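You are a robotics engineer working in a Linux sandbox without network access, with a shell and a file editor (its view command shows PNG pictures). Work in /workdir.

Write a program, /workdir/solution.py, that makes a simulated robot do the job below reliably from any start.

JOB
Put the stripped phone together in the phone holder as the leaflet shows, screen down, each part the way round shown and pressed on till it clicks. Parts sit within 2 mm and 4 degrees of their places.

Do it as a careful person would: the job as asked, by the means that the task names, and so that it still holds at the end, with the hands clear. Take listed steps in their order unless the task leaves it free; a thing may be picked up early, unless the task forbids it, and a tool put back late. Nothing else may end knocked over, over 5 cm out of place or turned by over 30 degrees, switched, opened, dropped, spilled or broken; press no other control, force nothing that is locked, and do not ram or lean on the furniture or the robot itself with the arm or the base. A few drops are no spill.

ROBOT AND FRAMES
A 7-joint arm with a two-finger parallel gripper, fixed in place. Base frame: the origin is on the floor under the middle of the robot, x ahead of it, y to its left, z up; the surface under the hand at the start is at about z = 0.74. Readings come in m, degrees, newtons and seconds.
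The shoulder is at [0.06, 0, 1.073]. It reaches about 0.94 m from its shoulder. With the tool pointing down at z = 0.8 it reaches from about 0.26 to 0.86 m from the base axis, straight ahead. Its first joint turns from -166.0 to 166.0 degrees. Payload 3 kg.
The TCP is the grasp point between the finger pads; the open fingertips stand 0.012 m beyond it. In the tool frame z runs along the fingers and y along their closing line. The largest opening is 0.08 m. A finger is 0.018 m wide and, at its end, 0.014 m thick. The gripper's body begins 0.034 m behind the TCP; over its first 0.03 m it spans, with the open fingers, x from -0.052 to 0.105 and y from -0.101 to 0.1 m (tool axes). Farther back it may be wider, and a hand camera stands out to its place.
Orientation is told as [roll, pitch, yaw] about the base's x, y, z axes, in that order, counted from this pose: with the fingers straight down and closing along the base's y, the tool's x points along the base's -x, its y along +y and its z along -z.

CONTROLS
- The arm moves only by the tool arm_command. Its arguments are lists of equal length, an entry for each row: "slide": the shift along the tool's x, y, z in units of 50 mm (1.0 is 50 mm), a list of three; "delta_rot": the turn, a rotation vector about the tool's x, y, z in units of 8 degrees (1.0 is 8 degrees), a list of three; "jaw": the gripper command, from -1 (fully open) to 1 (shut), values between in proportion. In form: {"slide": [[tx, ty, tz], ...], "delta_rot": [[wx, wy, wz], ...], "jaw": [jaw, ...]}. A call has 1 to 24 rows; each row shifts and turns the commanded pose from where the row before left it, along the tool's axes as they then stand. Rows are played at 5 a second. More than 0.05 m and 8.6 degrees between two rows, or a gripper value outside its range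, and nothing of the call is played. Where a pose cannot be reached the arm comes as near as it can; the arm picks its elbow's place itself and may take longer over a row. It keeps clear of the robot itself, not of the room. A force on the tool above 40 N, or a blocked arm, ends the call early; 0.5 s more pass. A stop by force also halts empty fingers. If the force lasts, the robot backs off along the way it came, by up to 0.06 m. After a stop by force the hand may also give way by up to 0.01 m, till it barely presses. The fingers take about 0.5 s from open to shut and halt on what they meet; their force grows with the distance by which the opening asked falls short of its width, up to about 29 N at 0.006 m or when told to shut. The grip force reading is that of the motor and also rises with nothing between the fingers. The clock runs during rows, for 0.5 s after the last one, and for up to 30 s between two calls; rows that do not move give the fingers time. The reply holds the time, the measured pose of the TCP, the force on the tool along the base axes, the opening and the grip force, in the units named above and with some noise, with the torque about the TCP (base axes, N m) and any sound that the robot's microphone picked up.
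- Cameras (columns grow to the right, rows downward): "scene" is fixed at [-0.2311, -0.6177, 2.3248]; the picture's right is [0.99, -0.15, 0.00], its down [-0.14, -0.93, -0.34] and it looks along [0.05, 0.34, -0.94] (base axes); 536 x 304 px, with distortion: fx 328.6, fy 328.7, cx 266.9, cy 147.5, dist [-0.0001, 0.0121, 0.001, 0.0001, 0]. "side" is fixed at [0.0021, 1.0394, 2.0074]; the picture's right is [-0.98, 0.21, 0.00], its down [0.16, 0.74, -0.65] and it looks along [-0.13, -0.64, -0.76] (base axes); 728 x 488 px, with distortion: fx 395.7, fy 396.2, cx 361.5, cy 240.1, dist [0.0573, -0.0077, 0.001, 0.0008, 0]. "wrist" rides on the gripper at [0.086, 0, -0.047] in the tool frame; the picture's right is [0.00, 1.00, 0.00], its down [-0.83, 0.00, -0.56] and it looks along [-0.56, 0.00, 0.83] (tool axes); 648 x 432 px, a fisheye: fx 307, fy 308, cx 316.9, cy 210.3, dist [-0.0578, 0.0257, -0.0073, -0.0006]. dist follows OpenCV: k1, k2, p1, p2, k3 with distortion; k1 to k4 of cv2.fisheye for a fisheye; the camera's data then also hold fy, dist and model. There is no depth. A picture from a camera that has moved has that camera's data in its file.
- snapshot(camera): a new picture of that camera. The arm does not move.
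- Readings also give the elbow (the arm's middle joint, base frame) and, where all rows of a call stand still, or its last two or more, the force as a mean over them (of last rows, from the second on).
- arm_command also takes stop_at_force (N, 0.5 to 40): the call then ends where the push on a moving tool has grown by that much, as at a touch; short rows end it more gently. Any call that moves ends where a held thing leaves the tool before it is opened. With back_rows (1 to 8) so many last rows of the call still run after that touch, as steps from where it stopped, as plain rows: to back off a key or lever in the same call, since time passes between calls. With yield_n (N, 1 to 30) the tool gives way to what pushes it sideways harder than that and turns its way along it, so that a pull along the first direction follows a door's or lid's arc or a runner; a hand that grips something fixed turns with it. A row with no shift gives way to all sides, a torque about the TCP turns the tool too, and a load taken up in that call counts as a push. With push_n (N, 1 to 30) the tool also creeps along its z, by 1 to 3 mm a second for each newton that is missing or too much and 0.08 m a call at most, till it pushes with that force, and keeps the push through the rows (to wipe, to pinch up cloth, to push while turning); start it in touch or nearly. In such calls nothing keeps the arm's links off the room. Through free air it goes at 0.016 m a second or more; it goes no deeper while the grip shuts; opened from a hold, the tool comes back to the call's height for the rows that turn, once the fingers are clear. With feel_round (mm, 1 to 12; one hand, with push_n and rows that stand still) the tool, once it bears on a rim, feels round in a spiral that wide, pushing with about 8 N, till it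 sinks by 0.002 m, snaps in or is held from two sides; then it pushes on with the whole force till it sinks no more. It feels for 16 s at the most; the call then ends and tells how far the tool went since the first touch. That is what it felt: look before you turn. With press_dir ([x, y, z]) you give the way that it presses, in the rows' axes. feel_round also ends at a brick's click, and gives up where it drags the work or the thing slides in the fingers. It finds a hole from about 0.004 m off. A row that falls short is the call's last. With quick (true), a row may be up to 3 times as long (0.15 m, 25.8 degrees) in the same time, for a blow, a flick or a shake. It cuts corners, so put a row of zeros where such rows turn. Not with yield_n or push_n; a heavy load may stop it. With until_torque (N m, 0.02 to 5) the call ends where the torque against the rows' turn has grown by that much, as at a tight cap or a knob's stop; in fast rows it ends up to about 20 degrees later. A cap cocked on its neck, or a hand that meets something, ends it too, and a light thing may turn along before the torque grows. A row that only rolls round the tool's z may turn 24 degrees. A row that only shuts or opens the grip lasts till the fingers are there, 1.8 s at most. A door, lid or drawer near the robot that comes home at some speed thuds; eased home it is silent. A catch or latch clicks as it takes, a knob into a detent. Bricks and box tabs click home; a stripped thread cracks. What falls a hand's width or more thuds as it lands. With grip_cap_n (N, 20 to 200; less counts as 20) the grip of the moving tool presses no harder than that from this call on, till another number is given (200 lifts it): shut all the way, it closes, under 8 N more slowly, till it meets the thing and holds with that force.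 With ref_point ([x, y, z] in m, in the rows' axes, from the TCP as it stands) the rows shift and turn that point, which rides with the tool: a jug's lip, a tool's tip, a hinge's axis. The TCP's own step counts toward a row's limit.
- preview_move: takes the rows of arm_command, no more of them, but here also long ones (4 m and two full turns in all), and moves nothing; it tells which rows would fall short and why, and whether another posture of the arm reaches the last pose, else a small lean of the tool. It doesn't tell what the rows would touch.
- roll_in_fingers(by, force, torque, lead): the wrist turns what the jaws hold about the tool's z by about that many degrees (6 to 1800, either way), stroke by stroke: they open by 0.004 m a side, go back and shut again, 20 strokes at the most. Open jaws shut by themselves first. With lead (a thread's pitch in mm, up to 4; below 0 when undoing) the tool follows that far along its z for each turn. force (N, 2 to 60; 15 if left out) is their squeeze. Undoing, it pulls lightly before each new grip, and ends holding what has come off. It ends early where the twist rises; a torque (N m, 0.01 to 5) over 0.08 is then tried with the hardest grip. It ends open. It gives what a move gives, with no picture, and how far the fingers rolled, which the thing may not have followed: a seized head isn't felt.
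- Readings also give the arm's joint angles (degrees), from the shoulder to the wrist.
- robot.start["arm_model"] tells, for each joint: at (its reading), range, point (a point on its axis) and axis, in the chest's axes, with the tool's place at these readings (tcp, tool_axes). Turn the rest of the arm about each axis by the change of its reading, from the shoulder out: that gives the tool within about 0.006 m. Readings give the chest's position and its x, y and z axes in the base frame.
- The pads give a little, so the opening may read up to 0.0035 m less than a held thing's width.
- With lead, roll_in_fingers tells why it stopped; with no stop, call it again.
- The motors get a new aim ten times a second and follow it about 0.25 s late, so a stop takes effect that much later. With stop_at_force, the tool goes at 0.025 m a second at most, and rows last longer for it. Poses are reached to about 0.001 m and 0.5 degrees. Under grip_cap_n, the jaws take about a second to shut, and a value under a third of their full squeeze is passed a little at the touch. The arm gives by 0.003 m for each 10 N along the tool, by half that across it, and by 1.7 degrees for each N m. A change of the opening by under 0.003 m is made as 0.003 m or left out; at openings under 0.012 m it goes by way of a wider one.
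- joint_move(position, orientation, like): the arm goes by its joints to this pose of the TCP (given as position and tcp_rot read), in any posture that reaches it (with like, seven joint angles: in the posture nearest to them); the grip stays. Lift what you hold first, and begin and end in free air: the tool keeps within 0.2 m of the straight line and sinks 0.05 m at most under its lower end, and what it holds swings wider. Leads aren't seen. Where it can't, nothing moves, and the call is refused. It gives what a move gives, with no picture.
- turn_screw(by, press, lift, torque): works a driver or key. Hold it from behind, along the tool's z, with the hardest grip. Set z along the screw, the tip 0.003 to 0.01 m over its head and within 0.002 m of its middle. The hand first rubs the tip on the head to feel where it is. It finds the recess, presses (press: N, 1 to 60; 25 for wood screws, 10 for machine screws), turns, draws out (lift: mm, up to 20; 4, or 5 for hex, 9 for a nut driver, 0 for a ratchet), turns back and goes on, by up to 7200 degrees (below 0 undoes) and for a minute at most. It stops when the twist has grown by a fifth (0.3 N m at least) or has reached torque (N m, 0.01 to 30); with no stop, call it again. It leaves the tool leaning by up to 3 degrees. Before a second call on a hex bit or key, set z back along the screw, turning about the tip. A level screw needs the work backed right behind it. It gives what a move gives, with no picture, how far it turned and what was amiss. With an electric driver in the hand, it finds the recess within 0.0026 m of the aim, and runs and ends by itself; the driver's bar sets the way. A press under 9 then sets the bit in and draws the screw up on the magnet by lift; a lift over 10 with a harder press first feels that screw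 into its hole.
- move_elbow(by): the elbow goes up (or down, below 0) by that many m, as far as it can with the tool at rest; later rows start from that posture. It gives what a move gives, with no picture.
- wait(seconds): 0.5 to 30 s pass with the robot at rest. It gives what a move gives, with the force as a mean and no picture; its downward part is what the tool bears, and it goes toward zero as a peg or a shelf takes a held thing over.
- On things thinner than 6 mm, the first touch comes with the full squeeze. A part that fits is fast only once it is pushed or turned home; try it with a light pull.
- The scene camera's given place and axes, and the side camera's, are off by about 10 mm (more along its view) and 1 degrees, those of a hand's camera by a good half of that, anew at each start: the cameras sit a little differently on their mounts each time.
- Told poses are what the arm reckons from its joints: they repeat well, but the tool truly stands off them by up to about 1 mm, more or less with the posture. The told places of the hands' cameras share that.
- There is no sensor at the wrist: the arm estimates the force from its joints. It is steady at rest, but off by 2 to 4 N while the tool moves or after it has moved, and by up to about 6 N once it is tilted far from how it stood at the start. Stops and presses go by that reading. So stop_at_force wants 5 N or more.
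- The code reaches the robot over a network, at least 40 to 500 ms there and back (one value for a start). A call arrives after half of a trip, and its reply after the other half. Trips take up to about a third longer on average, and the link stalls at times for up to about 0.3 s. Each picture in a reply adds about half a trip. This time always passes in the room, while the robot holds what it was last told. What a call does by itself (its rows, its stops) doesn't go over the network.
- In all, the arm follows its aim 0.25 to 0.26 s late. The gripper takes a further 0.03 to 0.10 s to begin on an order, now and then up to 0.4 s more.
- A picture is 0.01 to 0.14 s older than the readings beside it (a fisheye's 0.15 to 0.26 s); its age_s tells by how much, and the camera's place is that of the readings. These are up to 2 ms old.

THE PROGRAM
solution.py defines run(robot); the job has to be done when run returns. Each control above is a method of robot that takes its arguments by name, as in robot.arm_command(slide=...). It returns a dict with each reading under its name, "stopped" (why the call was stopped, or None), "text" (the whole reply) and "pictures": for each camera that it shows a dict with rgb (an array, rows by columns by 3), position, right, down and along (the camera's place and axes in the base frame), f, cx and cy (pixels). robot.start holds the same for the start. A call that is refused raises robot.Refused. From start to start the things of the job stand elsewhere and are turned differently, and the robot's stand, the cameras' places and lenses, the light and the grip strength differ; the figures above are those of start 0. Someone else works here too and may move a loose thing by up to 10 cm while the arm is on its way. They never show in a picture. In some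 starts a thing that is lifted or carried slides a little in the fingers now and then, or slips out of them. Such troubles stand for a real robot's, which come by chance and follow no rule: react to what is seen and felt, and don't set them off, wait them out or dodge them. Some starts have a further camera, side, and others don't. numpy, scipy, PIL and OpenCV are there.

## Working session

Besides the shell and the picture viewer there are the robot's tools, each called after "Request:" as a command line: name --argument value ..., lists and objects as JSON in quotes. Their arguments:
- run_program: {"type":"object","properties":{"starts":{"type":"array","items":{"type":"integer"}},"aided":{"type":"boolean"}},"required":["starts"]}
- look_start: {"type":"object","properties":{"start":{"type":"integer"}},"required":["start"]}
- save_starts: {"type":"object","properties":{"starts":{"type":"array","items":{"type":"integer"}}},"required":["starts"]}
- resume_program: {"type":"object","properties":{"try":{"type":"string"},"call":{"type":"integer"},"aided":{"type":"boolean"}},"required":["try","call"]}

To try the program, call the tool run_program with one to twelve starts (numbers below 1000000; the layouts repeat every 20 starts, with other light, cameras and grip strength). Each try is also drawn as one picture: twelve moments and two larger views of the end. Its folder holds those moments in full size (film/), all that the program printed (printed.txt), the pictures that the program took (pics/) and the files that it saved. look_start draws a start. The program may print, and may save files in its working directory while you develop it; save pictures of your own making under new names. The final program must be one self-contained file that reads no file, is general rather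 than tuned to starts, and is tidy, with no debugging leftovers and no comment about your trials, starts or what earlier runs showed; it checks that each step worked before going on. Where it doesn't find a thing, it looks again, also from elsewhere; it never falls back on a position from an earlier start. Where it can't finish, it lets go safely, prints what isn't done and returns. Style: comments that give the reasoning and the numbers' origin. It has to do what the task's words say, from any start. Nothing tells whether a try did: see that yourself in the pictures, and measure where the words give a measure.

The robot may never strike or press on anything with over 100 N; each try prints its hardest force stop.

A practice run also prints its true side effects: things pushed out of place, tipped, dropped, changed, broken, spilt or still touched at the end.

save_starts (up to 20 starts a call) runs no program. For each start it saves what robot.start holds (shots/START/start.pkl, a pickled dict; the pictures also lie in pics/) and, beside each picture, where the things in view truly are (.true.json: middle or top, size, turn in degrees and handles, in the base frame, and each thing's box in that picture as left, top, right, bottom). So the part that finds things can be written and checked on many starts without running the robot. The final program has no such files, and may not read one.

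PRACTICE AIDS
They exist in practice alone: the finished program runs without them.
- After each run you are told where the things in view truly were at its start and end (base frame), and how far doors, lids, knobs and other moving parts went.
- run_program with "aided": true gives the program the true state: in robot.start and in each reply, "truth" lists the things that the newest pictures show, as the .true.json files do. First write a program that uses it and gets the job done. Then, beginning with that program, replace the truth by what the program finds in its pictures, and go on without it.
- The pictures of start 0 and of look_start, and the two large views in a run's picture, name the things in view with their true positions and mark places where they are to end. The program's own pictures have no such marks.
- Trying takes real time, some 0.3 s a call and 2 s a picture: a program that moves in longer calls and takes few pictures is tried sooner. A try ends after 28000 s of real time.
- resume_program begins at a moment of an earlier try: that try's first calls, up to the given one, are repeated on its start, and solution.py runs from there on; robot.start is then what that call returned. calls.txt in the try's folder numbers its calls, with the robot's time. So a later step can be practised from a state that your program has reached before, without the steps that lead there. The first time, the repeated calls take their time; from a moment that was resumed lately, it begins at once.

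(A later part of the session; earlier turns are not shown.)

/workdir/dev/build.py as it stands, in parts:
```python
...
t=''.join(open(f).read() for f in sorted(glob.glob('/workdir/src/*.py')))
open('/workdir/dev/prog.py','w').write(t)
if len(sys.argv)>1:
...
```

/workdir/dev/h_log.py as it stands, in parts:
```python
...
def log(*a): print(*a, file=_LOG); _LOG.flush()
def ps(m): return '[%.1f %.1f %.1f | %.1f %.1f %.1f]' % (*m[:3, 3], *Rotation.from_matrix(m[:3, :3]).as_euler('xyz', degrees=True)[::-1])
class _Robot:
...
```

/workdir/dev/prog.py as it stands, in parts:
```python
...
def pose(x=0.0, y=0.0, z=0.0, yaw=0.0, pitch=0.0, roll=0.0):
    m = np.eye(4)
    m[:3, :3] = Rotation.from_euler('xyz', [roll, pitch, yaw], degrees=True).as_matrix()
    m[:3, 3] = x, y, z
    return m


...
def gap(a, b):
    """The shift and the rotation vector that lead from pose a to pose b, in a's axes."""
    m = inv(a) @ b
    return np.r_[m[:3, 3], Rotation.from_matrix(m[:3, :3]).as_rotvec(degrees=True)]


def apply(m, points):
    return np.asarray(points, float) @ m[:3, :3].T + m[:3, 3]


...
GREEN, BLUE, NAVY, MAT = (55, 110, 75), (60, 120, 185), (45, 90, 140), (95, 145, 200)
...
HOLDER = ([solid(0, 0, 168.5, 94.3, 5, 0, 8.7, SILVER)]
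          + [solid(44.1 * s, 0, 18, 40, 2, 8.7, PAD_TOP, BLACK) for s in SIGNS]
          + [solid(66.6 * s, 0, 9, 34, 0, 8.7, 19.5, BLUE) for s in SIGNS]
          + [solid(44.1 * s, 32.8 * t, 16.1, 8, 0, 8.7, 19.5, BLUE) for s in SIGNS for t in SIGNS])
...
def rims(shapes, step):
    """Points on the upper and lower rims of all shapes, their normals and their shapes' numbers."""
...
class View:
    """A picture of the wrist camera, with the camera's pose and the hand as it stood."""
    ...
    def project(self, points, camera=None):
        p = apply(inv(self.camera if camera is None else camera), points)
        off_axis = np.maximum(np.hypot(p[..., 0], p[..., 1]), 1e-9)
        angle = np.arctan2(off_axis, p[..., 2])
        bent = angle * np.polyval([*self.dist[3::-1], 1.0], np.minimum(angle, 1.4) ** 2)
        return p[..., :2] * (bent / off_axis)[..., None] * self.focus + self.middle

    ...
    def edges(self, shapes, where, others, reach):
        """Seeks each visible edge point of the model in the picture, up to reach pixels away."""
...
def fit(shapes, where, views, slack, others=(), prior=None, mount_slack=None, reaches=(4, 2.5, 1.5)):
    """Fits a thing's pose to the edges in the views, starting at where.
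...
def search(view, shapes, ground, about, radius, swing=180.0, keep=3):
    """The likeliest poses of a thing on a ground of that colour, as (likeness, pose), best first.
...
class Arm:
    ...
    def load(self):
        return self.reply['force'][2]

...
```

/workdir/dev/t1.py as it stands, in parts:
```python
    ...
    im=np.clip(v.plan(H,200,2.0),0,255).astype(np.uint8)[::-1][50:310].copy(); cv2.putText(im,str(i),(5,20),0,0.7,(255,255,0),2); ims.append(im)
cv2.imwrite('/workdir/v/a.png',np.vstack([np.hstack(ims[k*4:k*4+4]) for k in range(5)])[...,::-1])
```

Request:
run_program --starts '[17,11]' --aided true

```text
start 17: the program ran to its end; ended at 146 s after 117 calls; force stops 0; side effects: none; picture: runs/013_start17/film.png
truly, at the start (base frame, m): phone frame middle [0.488, 0.357, 0.754], turned -71.0 degrees; headphone module middle [0.252, 0.643, 0.753], turned -46.0 degrees; phone main board middle [0.264, 0.748, 0.753], turned -46.0 degrees; square camera middle [0.281, 0.613, 0.754], turned -46.0 degrees; narrow charging board middle [0.324, 0.687, 0.753], turned -46.0 degrees; inner cover middle [0.333, 0.809, 0.753], turned -46.0 degrees; long loudspeaker middle [0.39, 0.751, 0.754], turned -46.0 degrees; flat battery middle [0.575, 0.387, 0.754], turned -71.0 degrees; phone back shell middle [0.662, 0.418, 0.755], turned -71.0 degrees; large parts rest middle [0.575, 0.387, 0.749], turned -71.0 degrees; worn thumb stick middle [0.808, 0.321, 0.753], turned -45.0 degrees
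truly, at the end (base frame, m): phone frame middle [0.488, 0.357, 0.754], turned -71.0 degrees; phone main board middle [0.264, 0.748, 0.753], turned -46.0 degrees; narrow charging board middle [0.324, 0.687, 0.753], turned -46.0 degrees; inner cover middle [0.333, 0.809, 0.753], turned -46.0 degrees; long loudspeaker middle [0.39, 0.751, 0.754], turned -46.0 degrees; flat battery middle [0.575, 0.387, 0.754], turned -71.0 degrees; phone back shell middle [0.662, 0.418, 0.755], turned -71.0 degrees; large parts rest middle [0.575, 0.387, 0.749], turned -71.0 degrees; worn thumb stick middle [0.808, 0.321, 0.753], turned -45.0 degrees; worn thumb stick middle [0.854, 0.275, 0.753], turned -45.0 degrees; phone leaflet middle [0.661, 0.764, 0.873], turned -50.0 degrees; controller faceplate middle [0.928, 0.13, 0.761], turned -45.0 degrees; game controller middle [0.911, 0.113, 0.751], turned -45.0 degrees

start 11: the program ran to its end; ended at 161 s after 132 calls; force stops 0; side effects: none; picture: runs/013_start11/film.png
truly, at the start (base frame, m): phone frame middle [0.456, 0.183, 0.754], turned -44.0 degrees; coin motor middle [0.122, 0.486, 0.753], turned -32.0 degrees; grilled earpiece middle [0.158, 0.463, 0.753], turned -32.0 degrees; headphone module middle [0.193, 0.441, 0.753], turned -32.0 degrees; phone main board middle [0.181, 0.546, 0.753], turned -32.0 degrees; square camera middle [0.229, 0.419, 0.754], turned -32.0 degrees; narrow charging board middle [0.253, 0.501, 0.753], turned -32.0 degrees; inner cover middle [0.233, 0.621, 0.753], turned -32.0 degrees; long loudspeaker middle [0.302, 0.579, 0.754], turned -32.0 degrees; flat battery middle [0.52, 0.249, 0.754], turned -44.0 degrees; phone back shell middle [0.584,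 0.316, 0.755], turned -44.0 degrees; charging lead middle [-0.022, 0.593, 0.742]; small plug middle [0.083, 0.628, 0.744], turned -45.0 degrees; small parts rest middle [0.224, 0.53, 0.748], turned -32.0 degrees; large plug middle [0.013, 0.699, 0.744], turned -45.0 degrees; small plug middle [-0.03, 0.741, 0.744], turned -45.0 degrees
truly, at the end (base frame, m): phone frame middle [0.456, 0.183, 0.754], turned -44.0 degrees; grilled earpiece middle [0.158, 0.463, 0.753], turned -32.0 degrees; headphone module middle [0.193, 0.441, 0.753], turned -32.0 degrees; phone main board middle [0.181, 0.546, 0.753], turned -32.0 degrees; square camera middle [0.229, 0.419, 0.754], turned -32.0 degrees; narrow charging board middle [0.253, 0.501, 0.753], turned -32.0 degrees; inner cover middle [0.233, 0.621, 0.753], turned -32.0 degrees; long loudspeaker middle [0.302, 0.579, 0.754], turned -32.0 degrees; flat battery middle [0.52, 0.249, 0.754], turned -44.0 degrees; phone back shell middle [0.584, 0.316, 0.755], turned -44.0 degrees; large parts rest middle [0.52, 0.249, 0.749], turned -44.0 degrees; phone leaflet middle [0.601, 0.545, 0.873], turned -44.0 degrees; worn thumb stick middle [0.702, 0.144, 0.753], turned -45.0 degrees; worn thumb stick middle [0.748, 0.098, 0.753], turned -45.0 degrees; new thumb stick middle [0.804, -0.033, 0.766], turned -45.0 degrees; small parts rest middle [0.224, 0.53, 0.748], turned -32.0 degrees
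```

```bash
cd /workdir; cat runs/013_start17/log.txt runs/013_start11/log.txt
```

```text
arm [  59.9    0.1 1073.1] 719.4151601592807 206.89325 88.08548237894995
      #3 arm_command: mean force: [0.81, 1.57, -2.01]
rough [464.0 552.8 748.7 | -44.7 0.0 0.0]
      #6 arm_command: mean force: [1.11, 0.46, -0.26]
      #10 arm_command: mean force: [0.53, 2.12, 0.46]
      #14 arm_command: mean force: [-0.09, 3.96, 0.75]
      #18 arm_command: mean force: [1.14, 2.79, -0.66]
      #21 arm_command: mean force: [2.19, 4.05, -1.14]
x [-3.27  9.23 -7.32 -0.41  2.81  2.84 11.58 -0.1  -0.22  0.46]
holder [468.3 561.6 740.5 | -45.6 0.0 0.0] mount [ 3.24  2.5  12.46 -0.07 -0.4   0.86] support 0.93 [0.02 0.02 0.08 0.   0.   0.07] [np.float64(1.0), np.float64(0.86), np.float64(0.99)]
      #24 arm_command: mean force: [0.25, 3.05, -1.55]
      #25 arm_command: mean force: [0.16, 2.91, -1.58]
      #26 arm_command: mean force: [-1.32, 3.45, -0.52]
      #27 arm_command: mean force: [0.72, 1.71, -0.26]
      #28 arm_command: mean force: [0.12, 2.94, -0.57]
      #29 arm_command: mean force: [0.69, 3.16, 0.57]
      #30 arm_command: mean force: [0.0, 3.46, 0.98]
      #31 arm_command: mean force: [-1.18, 2.31, 0.27]
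      #32 arm_command: mean force: [-1.62, 1.75, 2.49]
      #33 arm_command: mean force: [-2.27, 0.96, 4.55]
      #34 arm_command: mean force: [-2.95, 0.11, 6.56]
      #35 arm_command: mean force: [-3.68, -0.71, 8.49]
touch 5.1:-0 4.2:-0 3.1:-1 2.3:1 1.2:1 0.1:0 0.1:3 0.1:4 0.0:7 0.0:8 
      #36 arm_command: mean force: [-0.3, 1.56, -1.44]
      #37 arm_command: mean force: [-0.3, 1.53, -1.72]
      #39 arm_command: mean force: [0.78, 3.76, -0.58]
      #41 arm_command: mean force: [0.73, 2.62, 0.4]
      truth worn thumb stick [854, 275, 753] (-45.0, 0)
      #43 arm_command: mean force: [0.27, 2.19, -1.37]
      #45 arm_command: mean force: [0.19, 1.98, -2.29]
      #47 arm_command: mean force: [0.49, 2.25, -0.01]
coin motor:A spare 56 j7 33/39 j4 72 [-0.18  0.37  0.56  0.    0.    0.1 ]
      #51 arm_command: mean force: [0.34, 2.81, -0.54]
coin motor:B spare 87 j7 35/42 j4 84 [ 0.01  0.85 -0.2   0.    0.    0.1 ]
      #53 arm_command: mean force: [0.44, 2.62, -0.13]
      #56 arm_command: mean force: [0.19, 3.36, 0.12]
grilled earpiece:A spare 78 j7 31/36 j4 80 [-0.87  0.94 -0.74  0.    0.    0.1 ]
      #60 arm_command: mean force: [-0.04, 2.4, -0.43]
grilled earpiece:B spare 110 j7 32/39 j4 91 [ 0.85 -0.01 -0.1   0.    0.    0.1 ]
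      #62 arm_command: mean force: [0.08, 2.09, 0.29]
      #65 arm_command: mean force: [-0.43, 2.17, 0.04]
headphone module:A spare 98 j7 28/34 j4 88 [ 0.24 -0.21  0.06  0.    0.    0.1 ]
      #69 arm_command: mean force: [0.41, 2.89, -1.17]
headphone module:B spare 131 j7 29/36 j4 97 [ 0.29  0.14 -0.1   0.   -0.1   0.1 ]
      #71 arm_command: mean force: [0.17, 3.1, -1.19]
      #74 arm_command: mean force: [1.43, 2.14, -0.24]
square camera:A spare 135 j7 -61/-45 j4 98 [-0.03  0.65 -0.14  0.2   0.    0.1 ]
      #78 arm_command: mean force: [0.63, 1.78, -0.88]
square camera:B spare 151 j7 -64/-46 j4 102 [0.43 0.13 0.1  0.2  0.   0.1 ]
      #80 arm_command: mean force: [0.75, 2.03, 0.04]
      #82 arm_command: mean force: [1.36, 2.98, 0.55]
phone main board:A spare 21 j7 -58/-49 j4 54 [ 0.54  0.1  -0.08  0.1   0.    0.1 ]
      #85 arm_command: mean force: [0.48, 2.88, -0.38]
phone main board:B spare 28 j7 -59/-49 j4 58 [0.15 0.7  0.2  0.2  0.   0.1 ]
      #87 arm_command: mean force: [0.52, 2.91, -0.35]
      #89 arm_command: mean force: [2.27, 1.86, -0.66]
narrow charging board:A spare 62 j7 -63/-52 j4 74 [0.68 0.09 0.32 0.2  0.   0.1 ]
      #92 arm_command: mean force: [1.11, 2.8, 0.47]
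narrow charging board:B spare 67 j7 -65/-52 j4 76 [ 0.21 -0.22 -0.1   0.2   0.    0.2 ]
      #94 arm_command: mean force: [1.35, 1.99, 1.0]
cannot reach inner cover A -56.74930634355189
cannot reach inner cover B -50.24111855796241
      #95 arm_command: mean force: [1.33, 2.01, 0.97]
cannot reach long loudspeaker A -21.482224535791147
cannot reach long loudspeaker B -16.918465605781876
      #96 arm_command: mean force: [1.38, 1.99, 0.95]
      #98 arm_command: mean force: [0.75, 2.67, -0.52]
      truth worn thumb stick [808, 321, 753] (-45.0, 0)
      truth worn thumb stick [854, 275, 753] (-45.0, 0)
phone frame:A spare 242 j7 -67/-56 j4 124 [ 0.05  0.16 -0.38 -0.2   0.1   0.1 ]
      #101 arm_command: mean force: [0.88, 1.63, 0.03]
      truth worn thumb stick [808, 321, 753] (-45.0, 0)
      truth worn thumb stick [854, 275, 753] (-45.0, 0)
phone frame:B spare 244 j7 -69/-55 j4 124 [ 0.15  0.48 -0.6  -0.2   0.1   0.1 ]
      #103 arm_command: mean force: [0.56, 1.39, 0.89]
      #105 arm_command: mean force: [0.38, 1.7, -1.04]
      truth worn thumb stick [808, 321, 753] (-45.0, 0)
      truth worn thumb stick [854, 275, 753] (-45.0, 0)
flat battery:A spare 156 j7 -70/-60 j4 103 [ 0.05 -0.16 -0.78 -0.2   0.1   0.1 ]
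      #108 arm_command: mean force: [0.95, 2.77, -1.27]
      truth worn thumb stick [808, 321, 753] (-45.0, 0)
      truth worn thumb stick [854, 275, 753] (-45.0, 0)
flat battery:B spare 158 j7 -72/-59 j4 104 [-0.35  0.41 -0.4  -0.1   0.1   0.1 ]
      #110 arm_command: mean force: [1.44, 3.06, -0.84]
      #112 arm_command: mean force: [1.89, 3.21, -0.74]
      truth worn thumb stick [808, 321, 753] (-45.0, 0)
      truth worn thumb stick [854, 275, 753] (-45.0, 0)
phone back shell:A spare 68 j7 -73/-64 j4 77 [-0.01  0.03  0.72 -0.2   0.1   0.1 ]
      #115 arm_command: mean force: [0.64, 2.73, -0.5]
      truth worn thumb stick [808, 321, 753] (-45.0, 0)
      truth worn thumb stick [854, 275, 753] (-45.0, 0)
phone back shell:B spare 70 j7 -74/-64 j4 77 [-0.22 -0.29  0.1  -0.1   0.1   0.1 ]
      #117 arm_command: mean force: [0.5, 2.66, -0.14]
calls 117 time 87
      truth small plug [-30, 741, 744] (-45.0, 90)
arm [  60.     0.  1072.9] 719.2957600290455 207.03283 87.9263705977047
      #3 arm_command: mean force: [-0.29, -0.43, -0.78]
rough [365.0 377.6 732.6 | -45.2 0.0 0.0]
      #6 arm_command: mean force: [0.8, -0.03, -0.12]
      truth small plug [83, 628, 744] (-45.0, 90)
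      #10 arm_command: mean force: [0.86, 0.21, -1.15]
      #14 arm_command: mean force: [-0.2, 0.57, -1.67]
      #18 arm_command: mean force: [0.55, 0.0, -1.23]
      #22 arm_command: mean force: [0.77, 0.74, -1.22]
      #25 arm_command: mean force: [0.47, 0.74, 1.37]
x [-5.88  2.9   7.64  0.07  4.85  4.33 -3.84 -0.51  0.02  0.23]
holder [362.9 383.9 740.5 | -45.1 0.0 0.0] mount [ 4.97  4.41 -3.97 -0.52 -0.01  0.16] support 0.96 [0.01 0.02 0.05 0.   0.   0.09] [np.float64(0.94), np.float64(0.99), np.float64(0.94), np.float64(1.0)]
      #28 arm_command: mean force: [0.51, 0.06, 0.31]
      #29 arm_command: mean force: [0.52, -0.18, 0.71]
      #30 arm_command: mean force: [0.17, -1.23, 1.18]
      #31 arm_command: mean force: [0.53, -0.52, 0.97]
      #32 arm_command: mean force: [0.92, -0.44, 0.09]
      #33 arm_command: mean force: [1.37, -0.01, -0.02]
      #34 arm_command: mean force: [0.38, 0.55, 0.61]
      #35 arm_command: mean force: [-0.47, 1.06, 2.18]
      #36 arm_command: mean force: [-0.71, 0.8, 3.69]
      #37 arm_command: mean force: [-1.34, 0.13, 6.22]
      #38 arm_command: mean force: [-2.0, -0.54, 8.81]
touch 4.5:1 3.7:1 2.7:0 1.8:0 0.6:1 0.1:2 0.1:4 0.1:6 0.1:9 
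      #39 arm_command: mean force: [-0.75, -0.11, 0.84]
      #40 arm_command: mean force: [-0.56, 0.18, 0.72]
      #42 arm_command: mean force: [0.3, 0.93, -0.2]
      #44 arm_command: mean force: [0.56, -0.02, -0.33]
      truth worn thumb stick [748, 98, 753] (-45.0, 0)
      truth new thumb stick [837, -66, 766] (-45.0, 0)
      #46 arm_command: mean force: [-0.96, 1.11, -0.98]
      #48 arm_command: mean force: [-0.52, 0.28, -1.41]
      #50 arm_command: mean force: [-0.38, 1.59, 0.44]
coin motor:A spare 277 j7 23/34 j4 131 [-0.62 -0.26 -0.44 -0.   -0.2  -0.  ]
      #54 arm_command: mean force: [0.42, 0.87, -0.61]
coin motor:B spare 310 j7 25/38 j4 137 [-0.24 -0.2  -0.4  -0.1   0.1   0.1 ]
      #56 arm_command: mean force: [0.17, 0.44, 0.08]
      #59 arm_command: mean force: [-1.0, -0.22, 0.43]
grilled earpiece:A spare 292 j7 18/30 j4 134 [-0.5  -0.45 -0.24 -0.1   0.1   0.1 ]
      #63 arm_command: mean force: [0.08, 0.72, -1.08]
grilled earpiece:B spare 326 j7 20/34 j4 141 [ 0.07 -0.64  0.   -0.1   0.1   0.1 ]
      #65 arm_command: mean force: [0.46, 1.14, -1.18]
      #68 arm_command: mean force: [0.16, 0.41, 0.78]
headphone module:A spare 304 j7 14/25 j4 136 [-0.17 -0.66 -0.14 -0.1   0.1   0.1 ]
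      #72 arm_command: mean force: [0.11, 1.37, -1.52]
headphone module:B spare 339 j7 15/29 j4 143 [ 0.43  0.32 -0.3  -0.1   0.1   0.1 ]
      #74 arm_command: mean force: [-0.01, 1.11, -1.63]
      #77 arm_command: mean force: [-0.77, 0.5, -0.5]
square camera:A spare 343 j7 -75/-54 j4 143 [ 0.01 -0.18  0.06 -0.1   0.2   0.4 ]
      #81 arm_command: mean force: [-0.66, -0.12, 0.12]
square camera:B spare 347 j7 -80/-55 j4 143 [-0.12  0.19  0.2  -0.1   0.   -0.1 ]
      #83 arm_command: mean force: [-1.03, -0.19, 0.89]
      #85 arm_command: mean force: [0.55, 0.44, 0.04]
phone main board:A spare 240 j7 -68/-50 j4 122 [-0.62 -0.29  0.12 -0.1   0.1  -0.1 ]
      #88 arm_command: mean force: [-0.6, 0.25, -0.17]
phone main board:B spare 242 j7 -70/-47 j4 122 [-0.32 -0.51  0.   -0.1   0.   -0.1 ]
      #90 arm_command: mean force: [-0.82, -0.01, 0.31]
      #92 arm_command: mean force: [0.14, 0.9, 0.1]
narrow charging board:A spare 266 j7 -77/-59 j4 128 [-0.17 -0.69 -0.08 -0.1   0.   -0.1 ]
      #95 arm_command: mean force: [0.53, 0.25, -0.81]
narrow charging board:B spare 264 j7 -79/-55 j4 127 [ 0.25 -0.16 -0.4  -0.1   0.   -0.1 ]
      #97 arm_command: mean force: [0.68, 0.09, -0.31]
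      #99 arm_command: mean force: [-0.8, 0.98, 0.75]
inner cover:A spare 156 j7 -72/-54 j4 103 [-0.17  0.25  0.32 -0.1   0.1  -0.1 ]
      #102 arm_command: mean force: [-0.06, 2.21, 0.37]
inner cover:B spare 157 j7 -74/-53 j4 102 [ 0.34 -0.21  0.3  -0.1   0.   -0.1 ]
      #104 arm_command: mean force: [-0.27, 2.12, 0.98]
      #106 arm_command: mean force: [-0.56, 0.42, -1.27]
long loudspeaker:A spare 176 j7 -79/-61 j4 108 [ 0.46 -0.26  0.22 -0.1   0.   -0.1 ]
      #109 arm_command: mean force: [-0.09, 1.35, -0.03]
long loudspeaker:B spare 174 j7 -81/-61 j4 107 [-0.01  0.36  0.3  -0.1   0.   -0.1 ]
      #111 arm_command: mean force: [-0.25, 1.27, 0.76]
      #113 arm_command: mean force: [0.1, -0.51, -0.78]
      truth worn thumb stick [702, 144, 753] (-45.0, 0)
      truth worn thumb stick [748, 98, 753] (-45.0, 0)
      truth new thumb stick [804, -33, 766] (-45.0, 0)
phone frame:A spare 379 j7 -108/-105 j4 151 [ 0.04  0.25 -0.18  0.2  -0.2   0.  ]
      #116 arm_command: mean force: [-0.3, 0.52, -0.8]
      truth worn thumb stick [702, 144, 753] (-45.0, 0)
      truth worn thumb stick [748, 98, 753] (-45.0, 0)
phone frame:B spare 362 j7 -111/-93 j4 147 [ 0.48  1.07  0.3   0.1  -0.2   0.  ]
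      #118 arm_command: mean force: [-0.34, 0.43, -0.51]
      #120 arm_command: mean force: [1.19, -0.34, -1.13]
      truth worn thumb stick [702, 144, 753] (-45.0, 0)
      truth worn thumb stick [748, 98, 753] (-45.0, 0)
flat battery:A spare 290 j7 -105/-93 j4 134 [-0.31 -0.25  0.02 -0.2  -0.1  -0.  ]
      #123 arm_command: mean force: [-0.85, 0.03, -2.2]
      truth worn thumb stick [702, 144, 753] (-45.0, 0)
      truth worn thumb stick [748, 98, 753] (-45.0, 0)
      truth new thumb stick [837, -66, 766] (-45.0, 0)
flat battery:B spare 277 j7 -108/-89 j4 130 [ 0.21  0.36  0.4  -0.1  -0.1  -0.  ]
      #125 arm_command: mean force: [-1.34, 0.11, -2.09]
      #127 arm_command: mean force: [0.47, 1.42, 0.01]
      truth worn thumb stick [702, 144, 753] (-45.0, 0)
      truth worn thumb stick [748, 98, 753] (-45.0, 0)
      truth new thumb stick [804, -33, 766] (-45.0, 0)
phone back shell:A spare 201 j7 -103/-89 j4 114 [-0.03 -0.11  0.62 -0.2   0.   -0.  ]
      #130 arm_command: mean force: [0.17, -0.36, -1.51]
      truth worn thumb stick [702, 144, 753] (-45.0, 0)
      truth worn thumb stick [748, 98, 753] (-45.0, 0)
phone back shell:B spare 190 j7 -105/-88 j4 111 [ 0.28  0.15  0.7  -0.2  -0.1  -0.  ]
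      #132 arm_command: mean force: [-0.17, 0.88, -0.42]
calls 132 time 98
```

```bash
cd /workdir; cat > dev/off.py <<'E'
import sys,time,json,pickle,glob,os; sys.path.insert(0,'/workdir/dev')
from prog import *
np.set_printoptions(precision=2,suppress=True,linewidth=200)
def ps(m): return '[%.1f %.1f %.1f | %.1f %.1f %.1f]' % (*m[:3, 3], *Rotation.from_matrix(m[:3, :3]).as_euler('xyz', degrees=True)[::-1])
def rundir(r):
    return r if os.path.isdir(r) else glob.glob('/workdir/runs/'+r)[0]
def metas(run): return pickle.load(open(rundir(run)+'/meta.pkl','rb'))
def view(run,m,mount=None):
    f='%s/pics/%03d_wrist'%(rundir(run),m['n']); pic=json.load(open(f+'.json')); pic['rgb']=cv2.imread(f+'.png')[...,::-1]
    v=View(pic,m['tool'],m['opening'],m['mount'] if mount is None else mount); v.n=m['n']; return v
def overlay(v,shapes,where,others=(),k=4,box=None,text='',gamma=0.8,reach=1.5):
    e=v.edges(shapes,where,others,reach)
    if box is None:
        p=v.project(apply(where,rims(shapes[:1],2)[0])); c=(p.min(0)+p.max(0))/2; h=(p.max(0)-p.min(0)).max()/2+12
    else: c,h=np.array(box[:2],float),box[2]
    S=k if k>20 else int(2*h*k); k=S/(2*h)
    M=np.array([[k,0,S/2-k*c[0]],[0,k,S/2-k*c[1]]]); im=cv2.warpAffine(v.rgb,M,(S,S),flags=cv2.INTER_CUBIC)
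    im=np.ascontiguousarray((255*(np.clip(im,0,255)/255)**gamma).astype(np.uint8))
    if e is not None:
        p=v.project(apply(where,e.points)); miss=np.abs(np.sum((p-e.pixels)*e.across,1))
        for q,w,m in zip(p@M[:,:2].T+M[:,2],e.weight,miss):
            cv2.circle(im,(int(q[0]*4),int(q[1]*4)),5,(0,255,0) if w>0.5 and m<0.8 else (255,0,0) if w>0.5 else (255,0,255),-1,cv2.LINE_AA,2)
    for i,t in enumerate(text.split('\n')): cv2.putText(im,t,(3,13+13*i),0,0.42,(255,255,0),2); cv2.putText(im,t,(3,13+13*i),0,0.42,(0,0,0),1)
    return im
def sheet(ims,cols,f='/workdir/v/a.png'):
    ims=list(ims)
    while len(ims)%cols: ims.append(0*ims[0])
    cv2.imwrite(f,np.vstack([np.hstack(ims[k:k+cols]) for k in range(0,len(ims),cols)])[...,::-1])
E
cat > dev/t2.py <<'E'
from off import *
ims=[]
for run in ('013_start17','013_start11'):
    cal=pickle.load(open(rundir(run)+'/cal.pkl','rb'))
    for m in metas(run):
        if m['label']!='calibrate': continue
        v=view(run,m,cal['mount']); f=fit(HOLDER,cal['holder'],[v],(1,1,1,.3,.3,1)); 
        v0=view(run,m); rough=pose(464.0,552.8,748.7,-44.7) if '17' in run else pose(365.0,377.6,732.6,-45.2)
        c=search(v0,HOLDER,MAT,rough,25,8)
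        print(run,m['n'],'%.2f'%f.support,gap(cal['holder'],f.pose),[ ('%.2f'%l,['%.2f'%fit(HOLDER,w,[v0],(10,10,15,3,3,5),reaches=R).support for R in ((4,2.5,1.5),(9,6,4,2.5,1.5))]) for l,w in c])
        ims.append(overlay(v,HOLDER,cal['holder'],k=440,text=str(m['n'])))
sheet(ims,4)
E
python dev/t2.py
```

```text
Traceback (most recent call last):
  File "/workdir/dev/t2.py", line 7, in <module>
    v=view(run,m,cal['mount']); f=fit(HOLDER,cal['holder'],[v],(1,1,1,.3,.3,1));
  File "/workdir/dev/off.py", line 9, in view
    f='%s/pics/%03d_wrist'%(rundir(run),m['n']); pic=json.load(open(f+'.json')); pic['rgb']=cv2.imread(f+'.png')[...,::-1]
                                                               ~~~~^^^^^^^^^^^
FileNotFoundError: [Errno 2] No such file or directory: '/workdir/runs/013_start17/pics/007_wrist.json'
```

View /workdir/v/a.png

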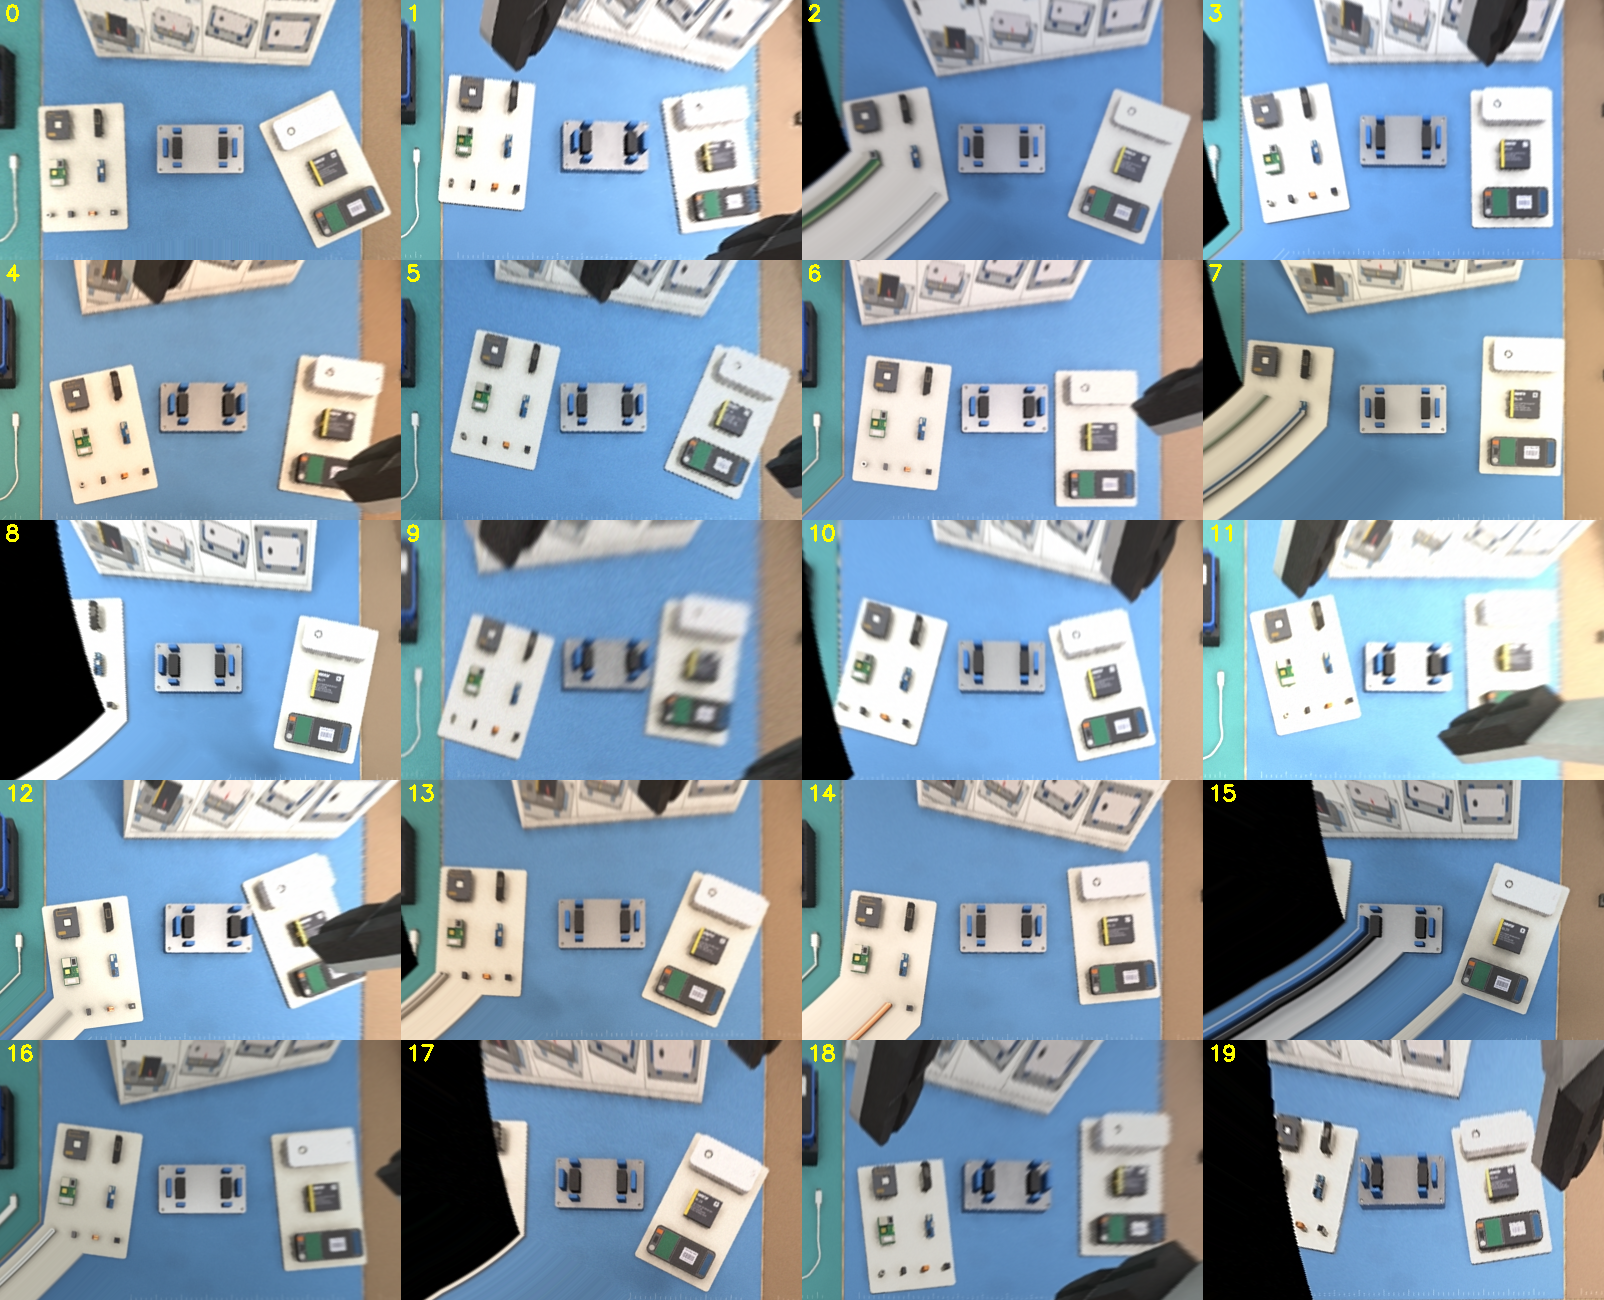

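```bash
cd /workdir; ls runs/013_start17/pics | grep png | tr '\n' ' '; grep snapshot runs/013_start17/calls.txt | tr '\n' ';'
```

```text
000_scene.png 000_side.png 000_wrist.png 005_wrist.png 009_wrist.png 014_wrist.png 019_wrist.png 024_wrist.png 027_wrist.png 050_wrist.png 052_wrist.png 055_wrist.png 060_wrist.png 064_wrist.png 070_wrist.png 075_wrist.png 081_wrist.png 085_wrist.png 091_wrist.png 096_wrist.png 101_wrist.png 104_wrist.png 109_wrist.png 112_wrist.png 120_wrist.png 123_wrist.png 128_wrist.png 131_wrist.png 135_wrist.png 139_wrist.png 4 8.4 s snapshot;7 13.6 s snapshot;11 19.4 s snapshot;15 25.5 s snapshot;19 29.8 s snapshot;22 33.7 s snapshot;40 61.6 s snapshot;42 65.5 s snapshot;44 69.5 s snapshot;48 75.9 s snapshot;52 79.2 s snapshot;57 83.9 s snapshot;61 87.1 s snapshot;66 91.7 s snapshot;70 94.9 s snapshot;75 101.7 s snapshot;79 104.9 s snapshot;83 110.1 s snapshot;86 112.9 s snapshot;90 117.1 s snapshot;93 119.5 s snapshot;99 128.1 s snapshot;102 130.5 s snapshot;106 134.9 s snapshot;109 137.3 s snapshot;113 141.7 s snapshot;116 144.1 s snapshot;
```

```bash
cd /workdir; python - <<'E'
s=open('dev/off.py').read()
s=s.replace("def metas(run): return pickle.load(open(rundir(run)+'/meta.pkl','rb'))","""def metas(run):
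    M=pickle.load(open(rundir(run)+'/meta.pkl','rb'))
    F=sorted(glob.glob(rundir(run)+'/pics/*_wrist.png'),key=lambda f:int(os.path.basename(f).split('_')[0]))[-len(M):]
    for m,f in zip(M,F): m['file']=f[:-4]
    return M""").replace("f='%s/pics/%03d_wrist'%(rundir(run),m['n']);","f=m['file'];")
open('dev/off.py','w').write(s)
E
python dev/t2.py
```

```text
013_start17 7 1.00 [ 0.02  0.01 -0.29  0.08  0.19 -0.01] [('0.67', ['1.00', '1.00'])]
013_start17 11 0.91 [ 0.03 -0.2   0.42 -0.04  0.41  0.06] [('0.55', ['0.45', '0.45'])]
013_start17 15 0.87 [ 0.01 -0.01  0.08 -0.14  0.07  0.02] [('0.65', ['0.86', '0.86'])]
013_start17 19 0.99 [ 0.01 -0.01  0.1   0.07 -0.   -0.  ] [('0.73', ['0.99', '0.99'])]
013_start17 22 0.88 [-0.01 -0.42  0.05 -0.26  0.09  0.08] [('0.61', ['0.59', '0.88'])]
013_start11 7 0.94 [ 0.2  -0.06 -0.43 -0.2  -0.14 -0.05] [('0.70', ['0.94', '0.94'])]
013_start11 11 0.85 [ 0.38 -0.12  0.12 -0.01  0.03 -0.07] [('0.55', ['0.47', '0.51'])]
013_start11 15 0.99 [-0.04 -0.01  0.23 -0.02 -0.03  0.03] [('0.71', ['0.99', '0.99'])]
013_start11 19 0.94 [-0.01  0.04 -0.06 -0.05  0.06 -0.03] [('0.64', ['0.46', '0.94'])]
013_start11 23 1.00 [-0.04 -0.02 -0.26 -0.11 -0.04 -0.01] [('0.69', ['1.00', '1.00'])]
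013_start11 26 0.92 [-0.28  0.01 -0.51 -0.02  0.06 -0.01] [('0.66', ['0.51', '0.92'])]
```

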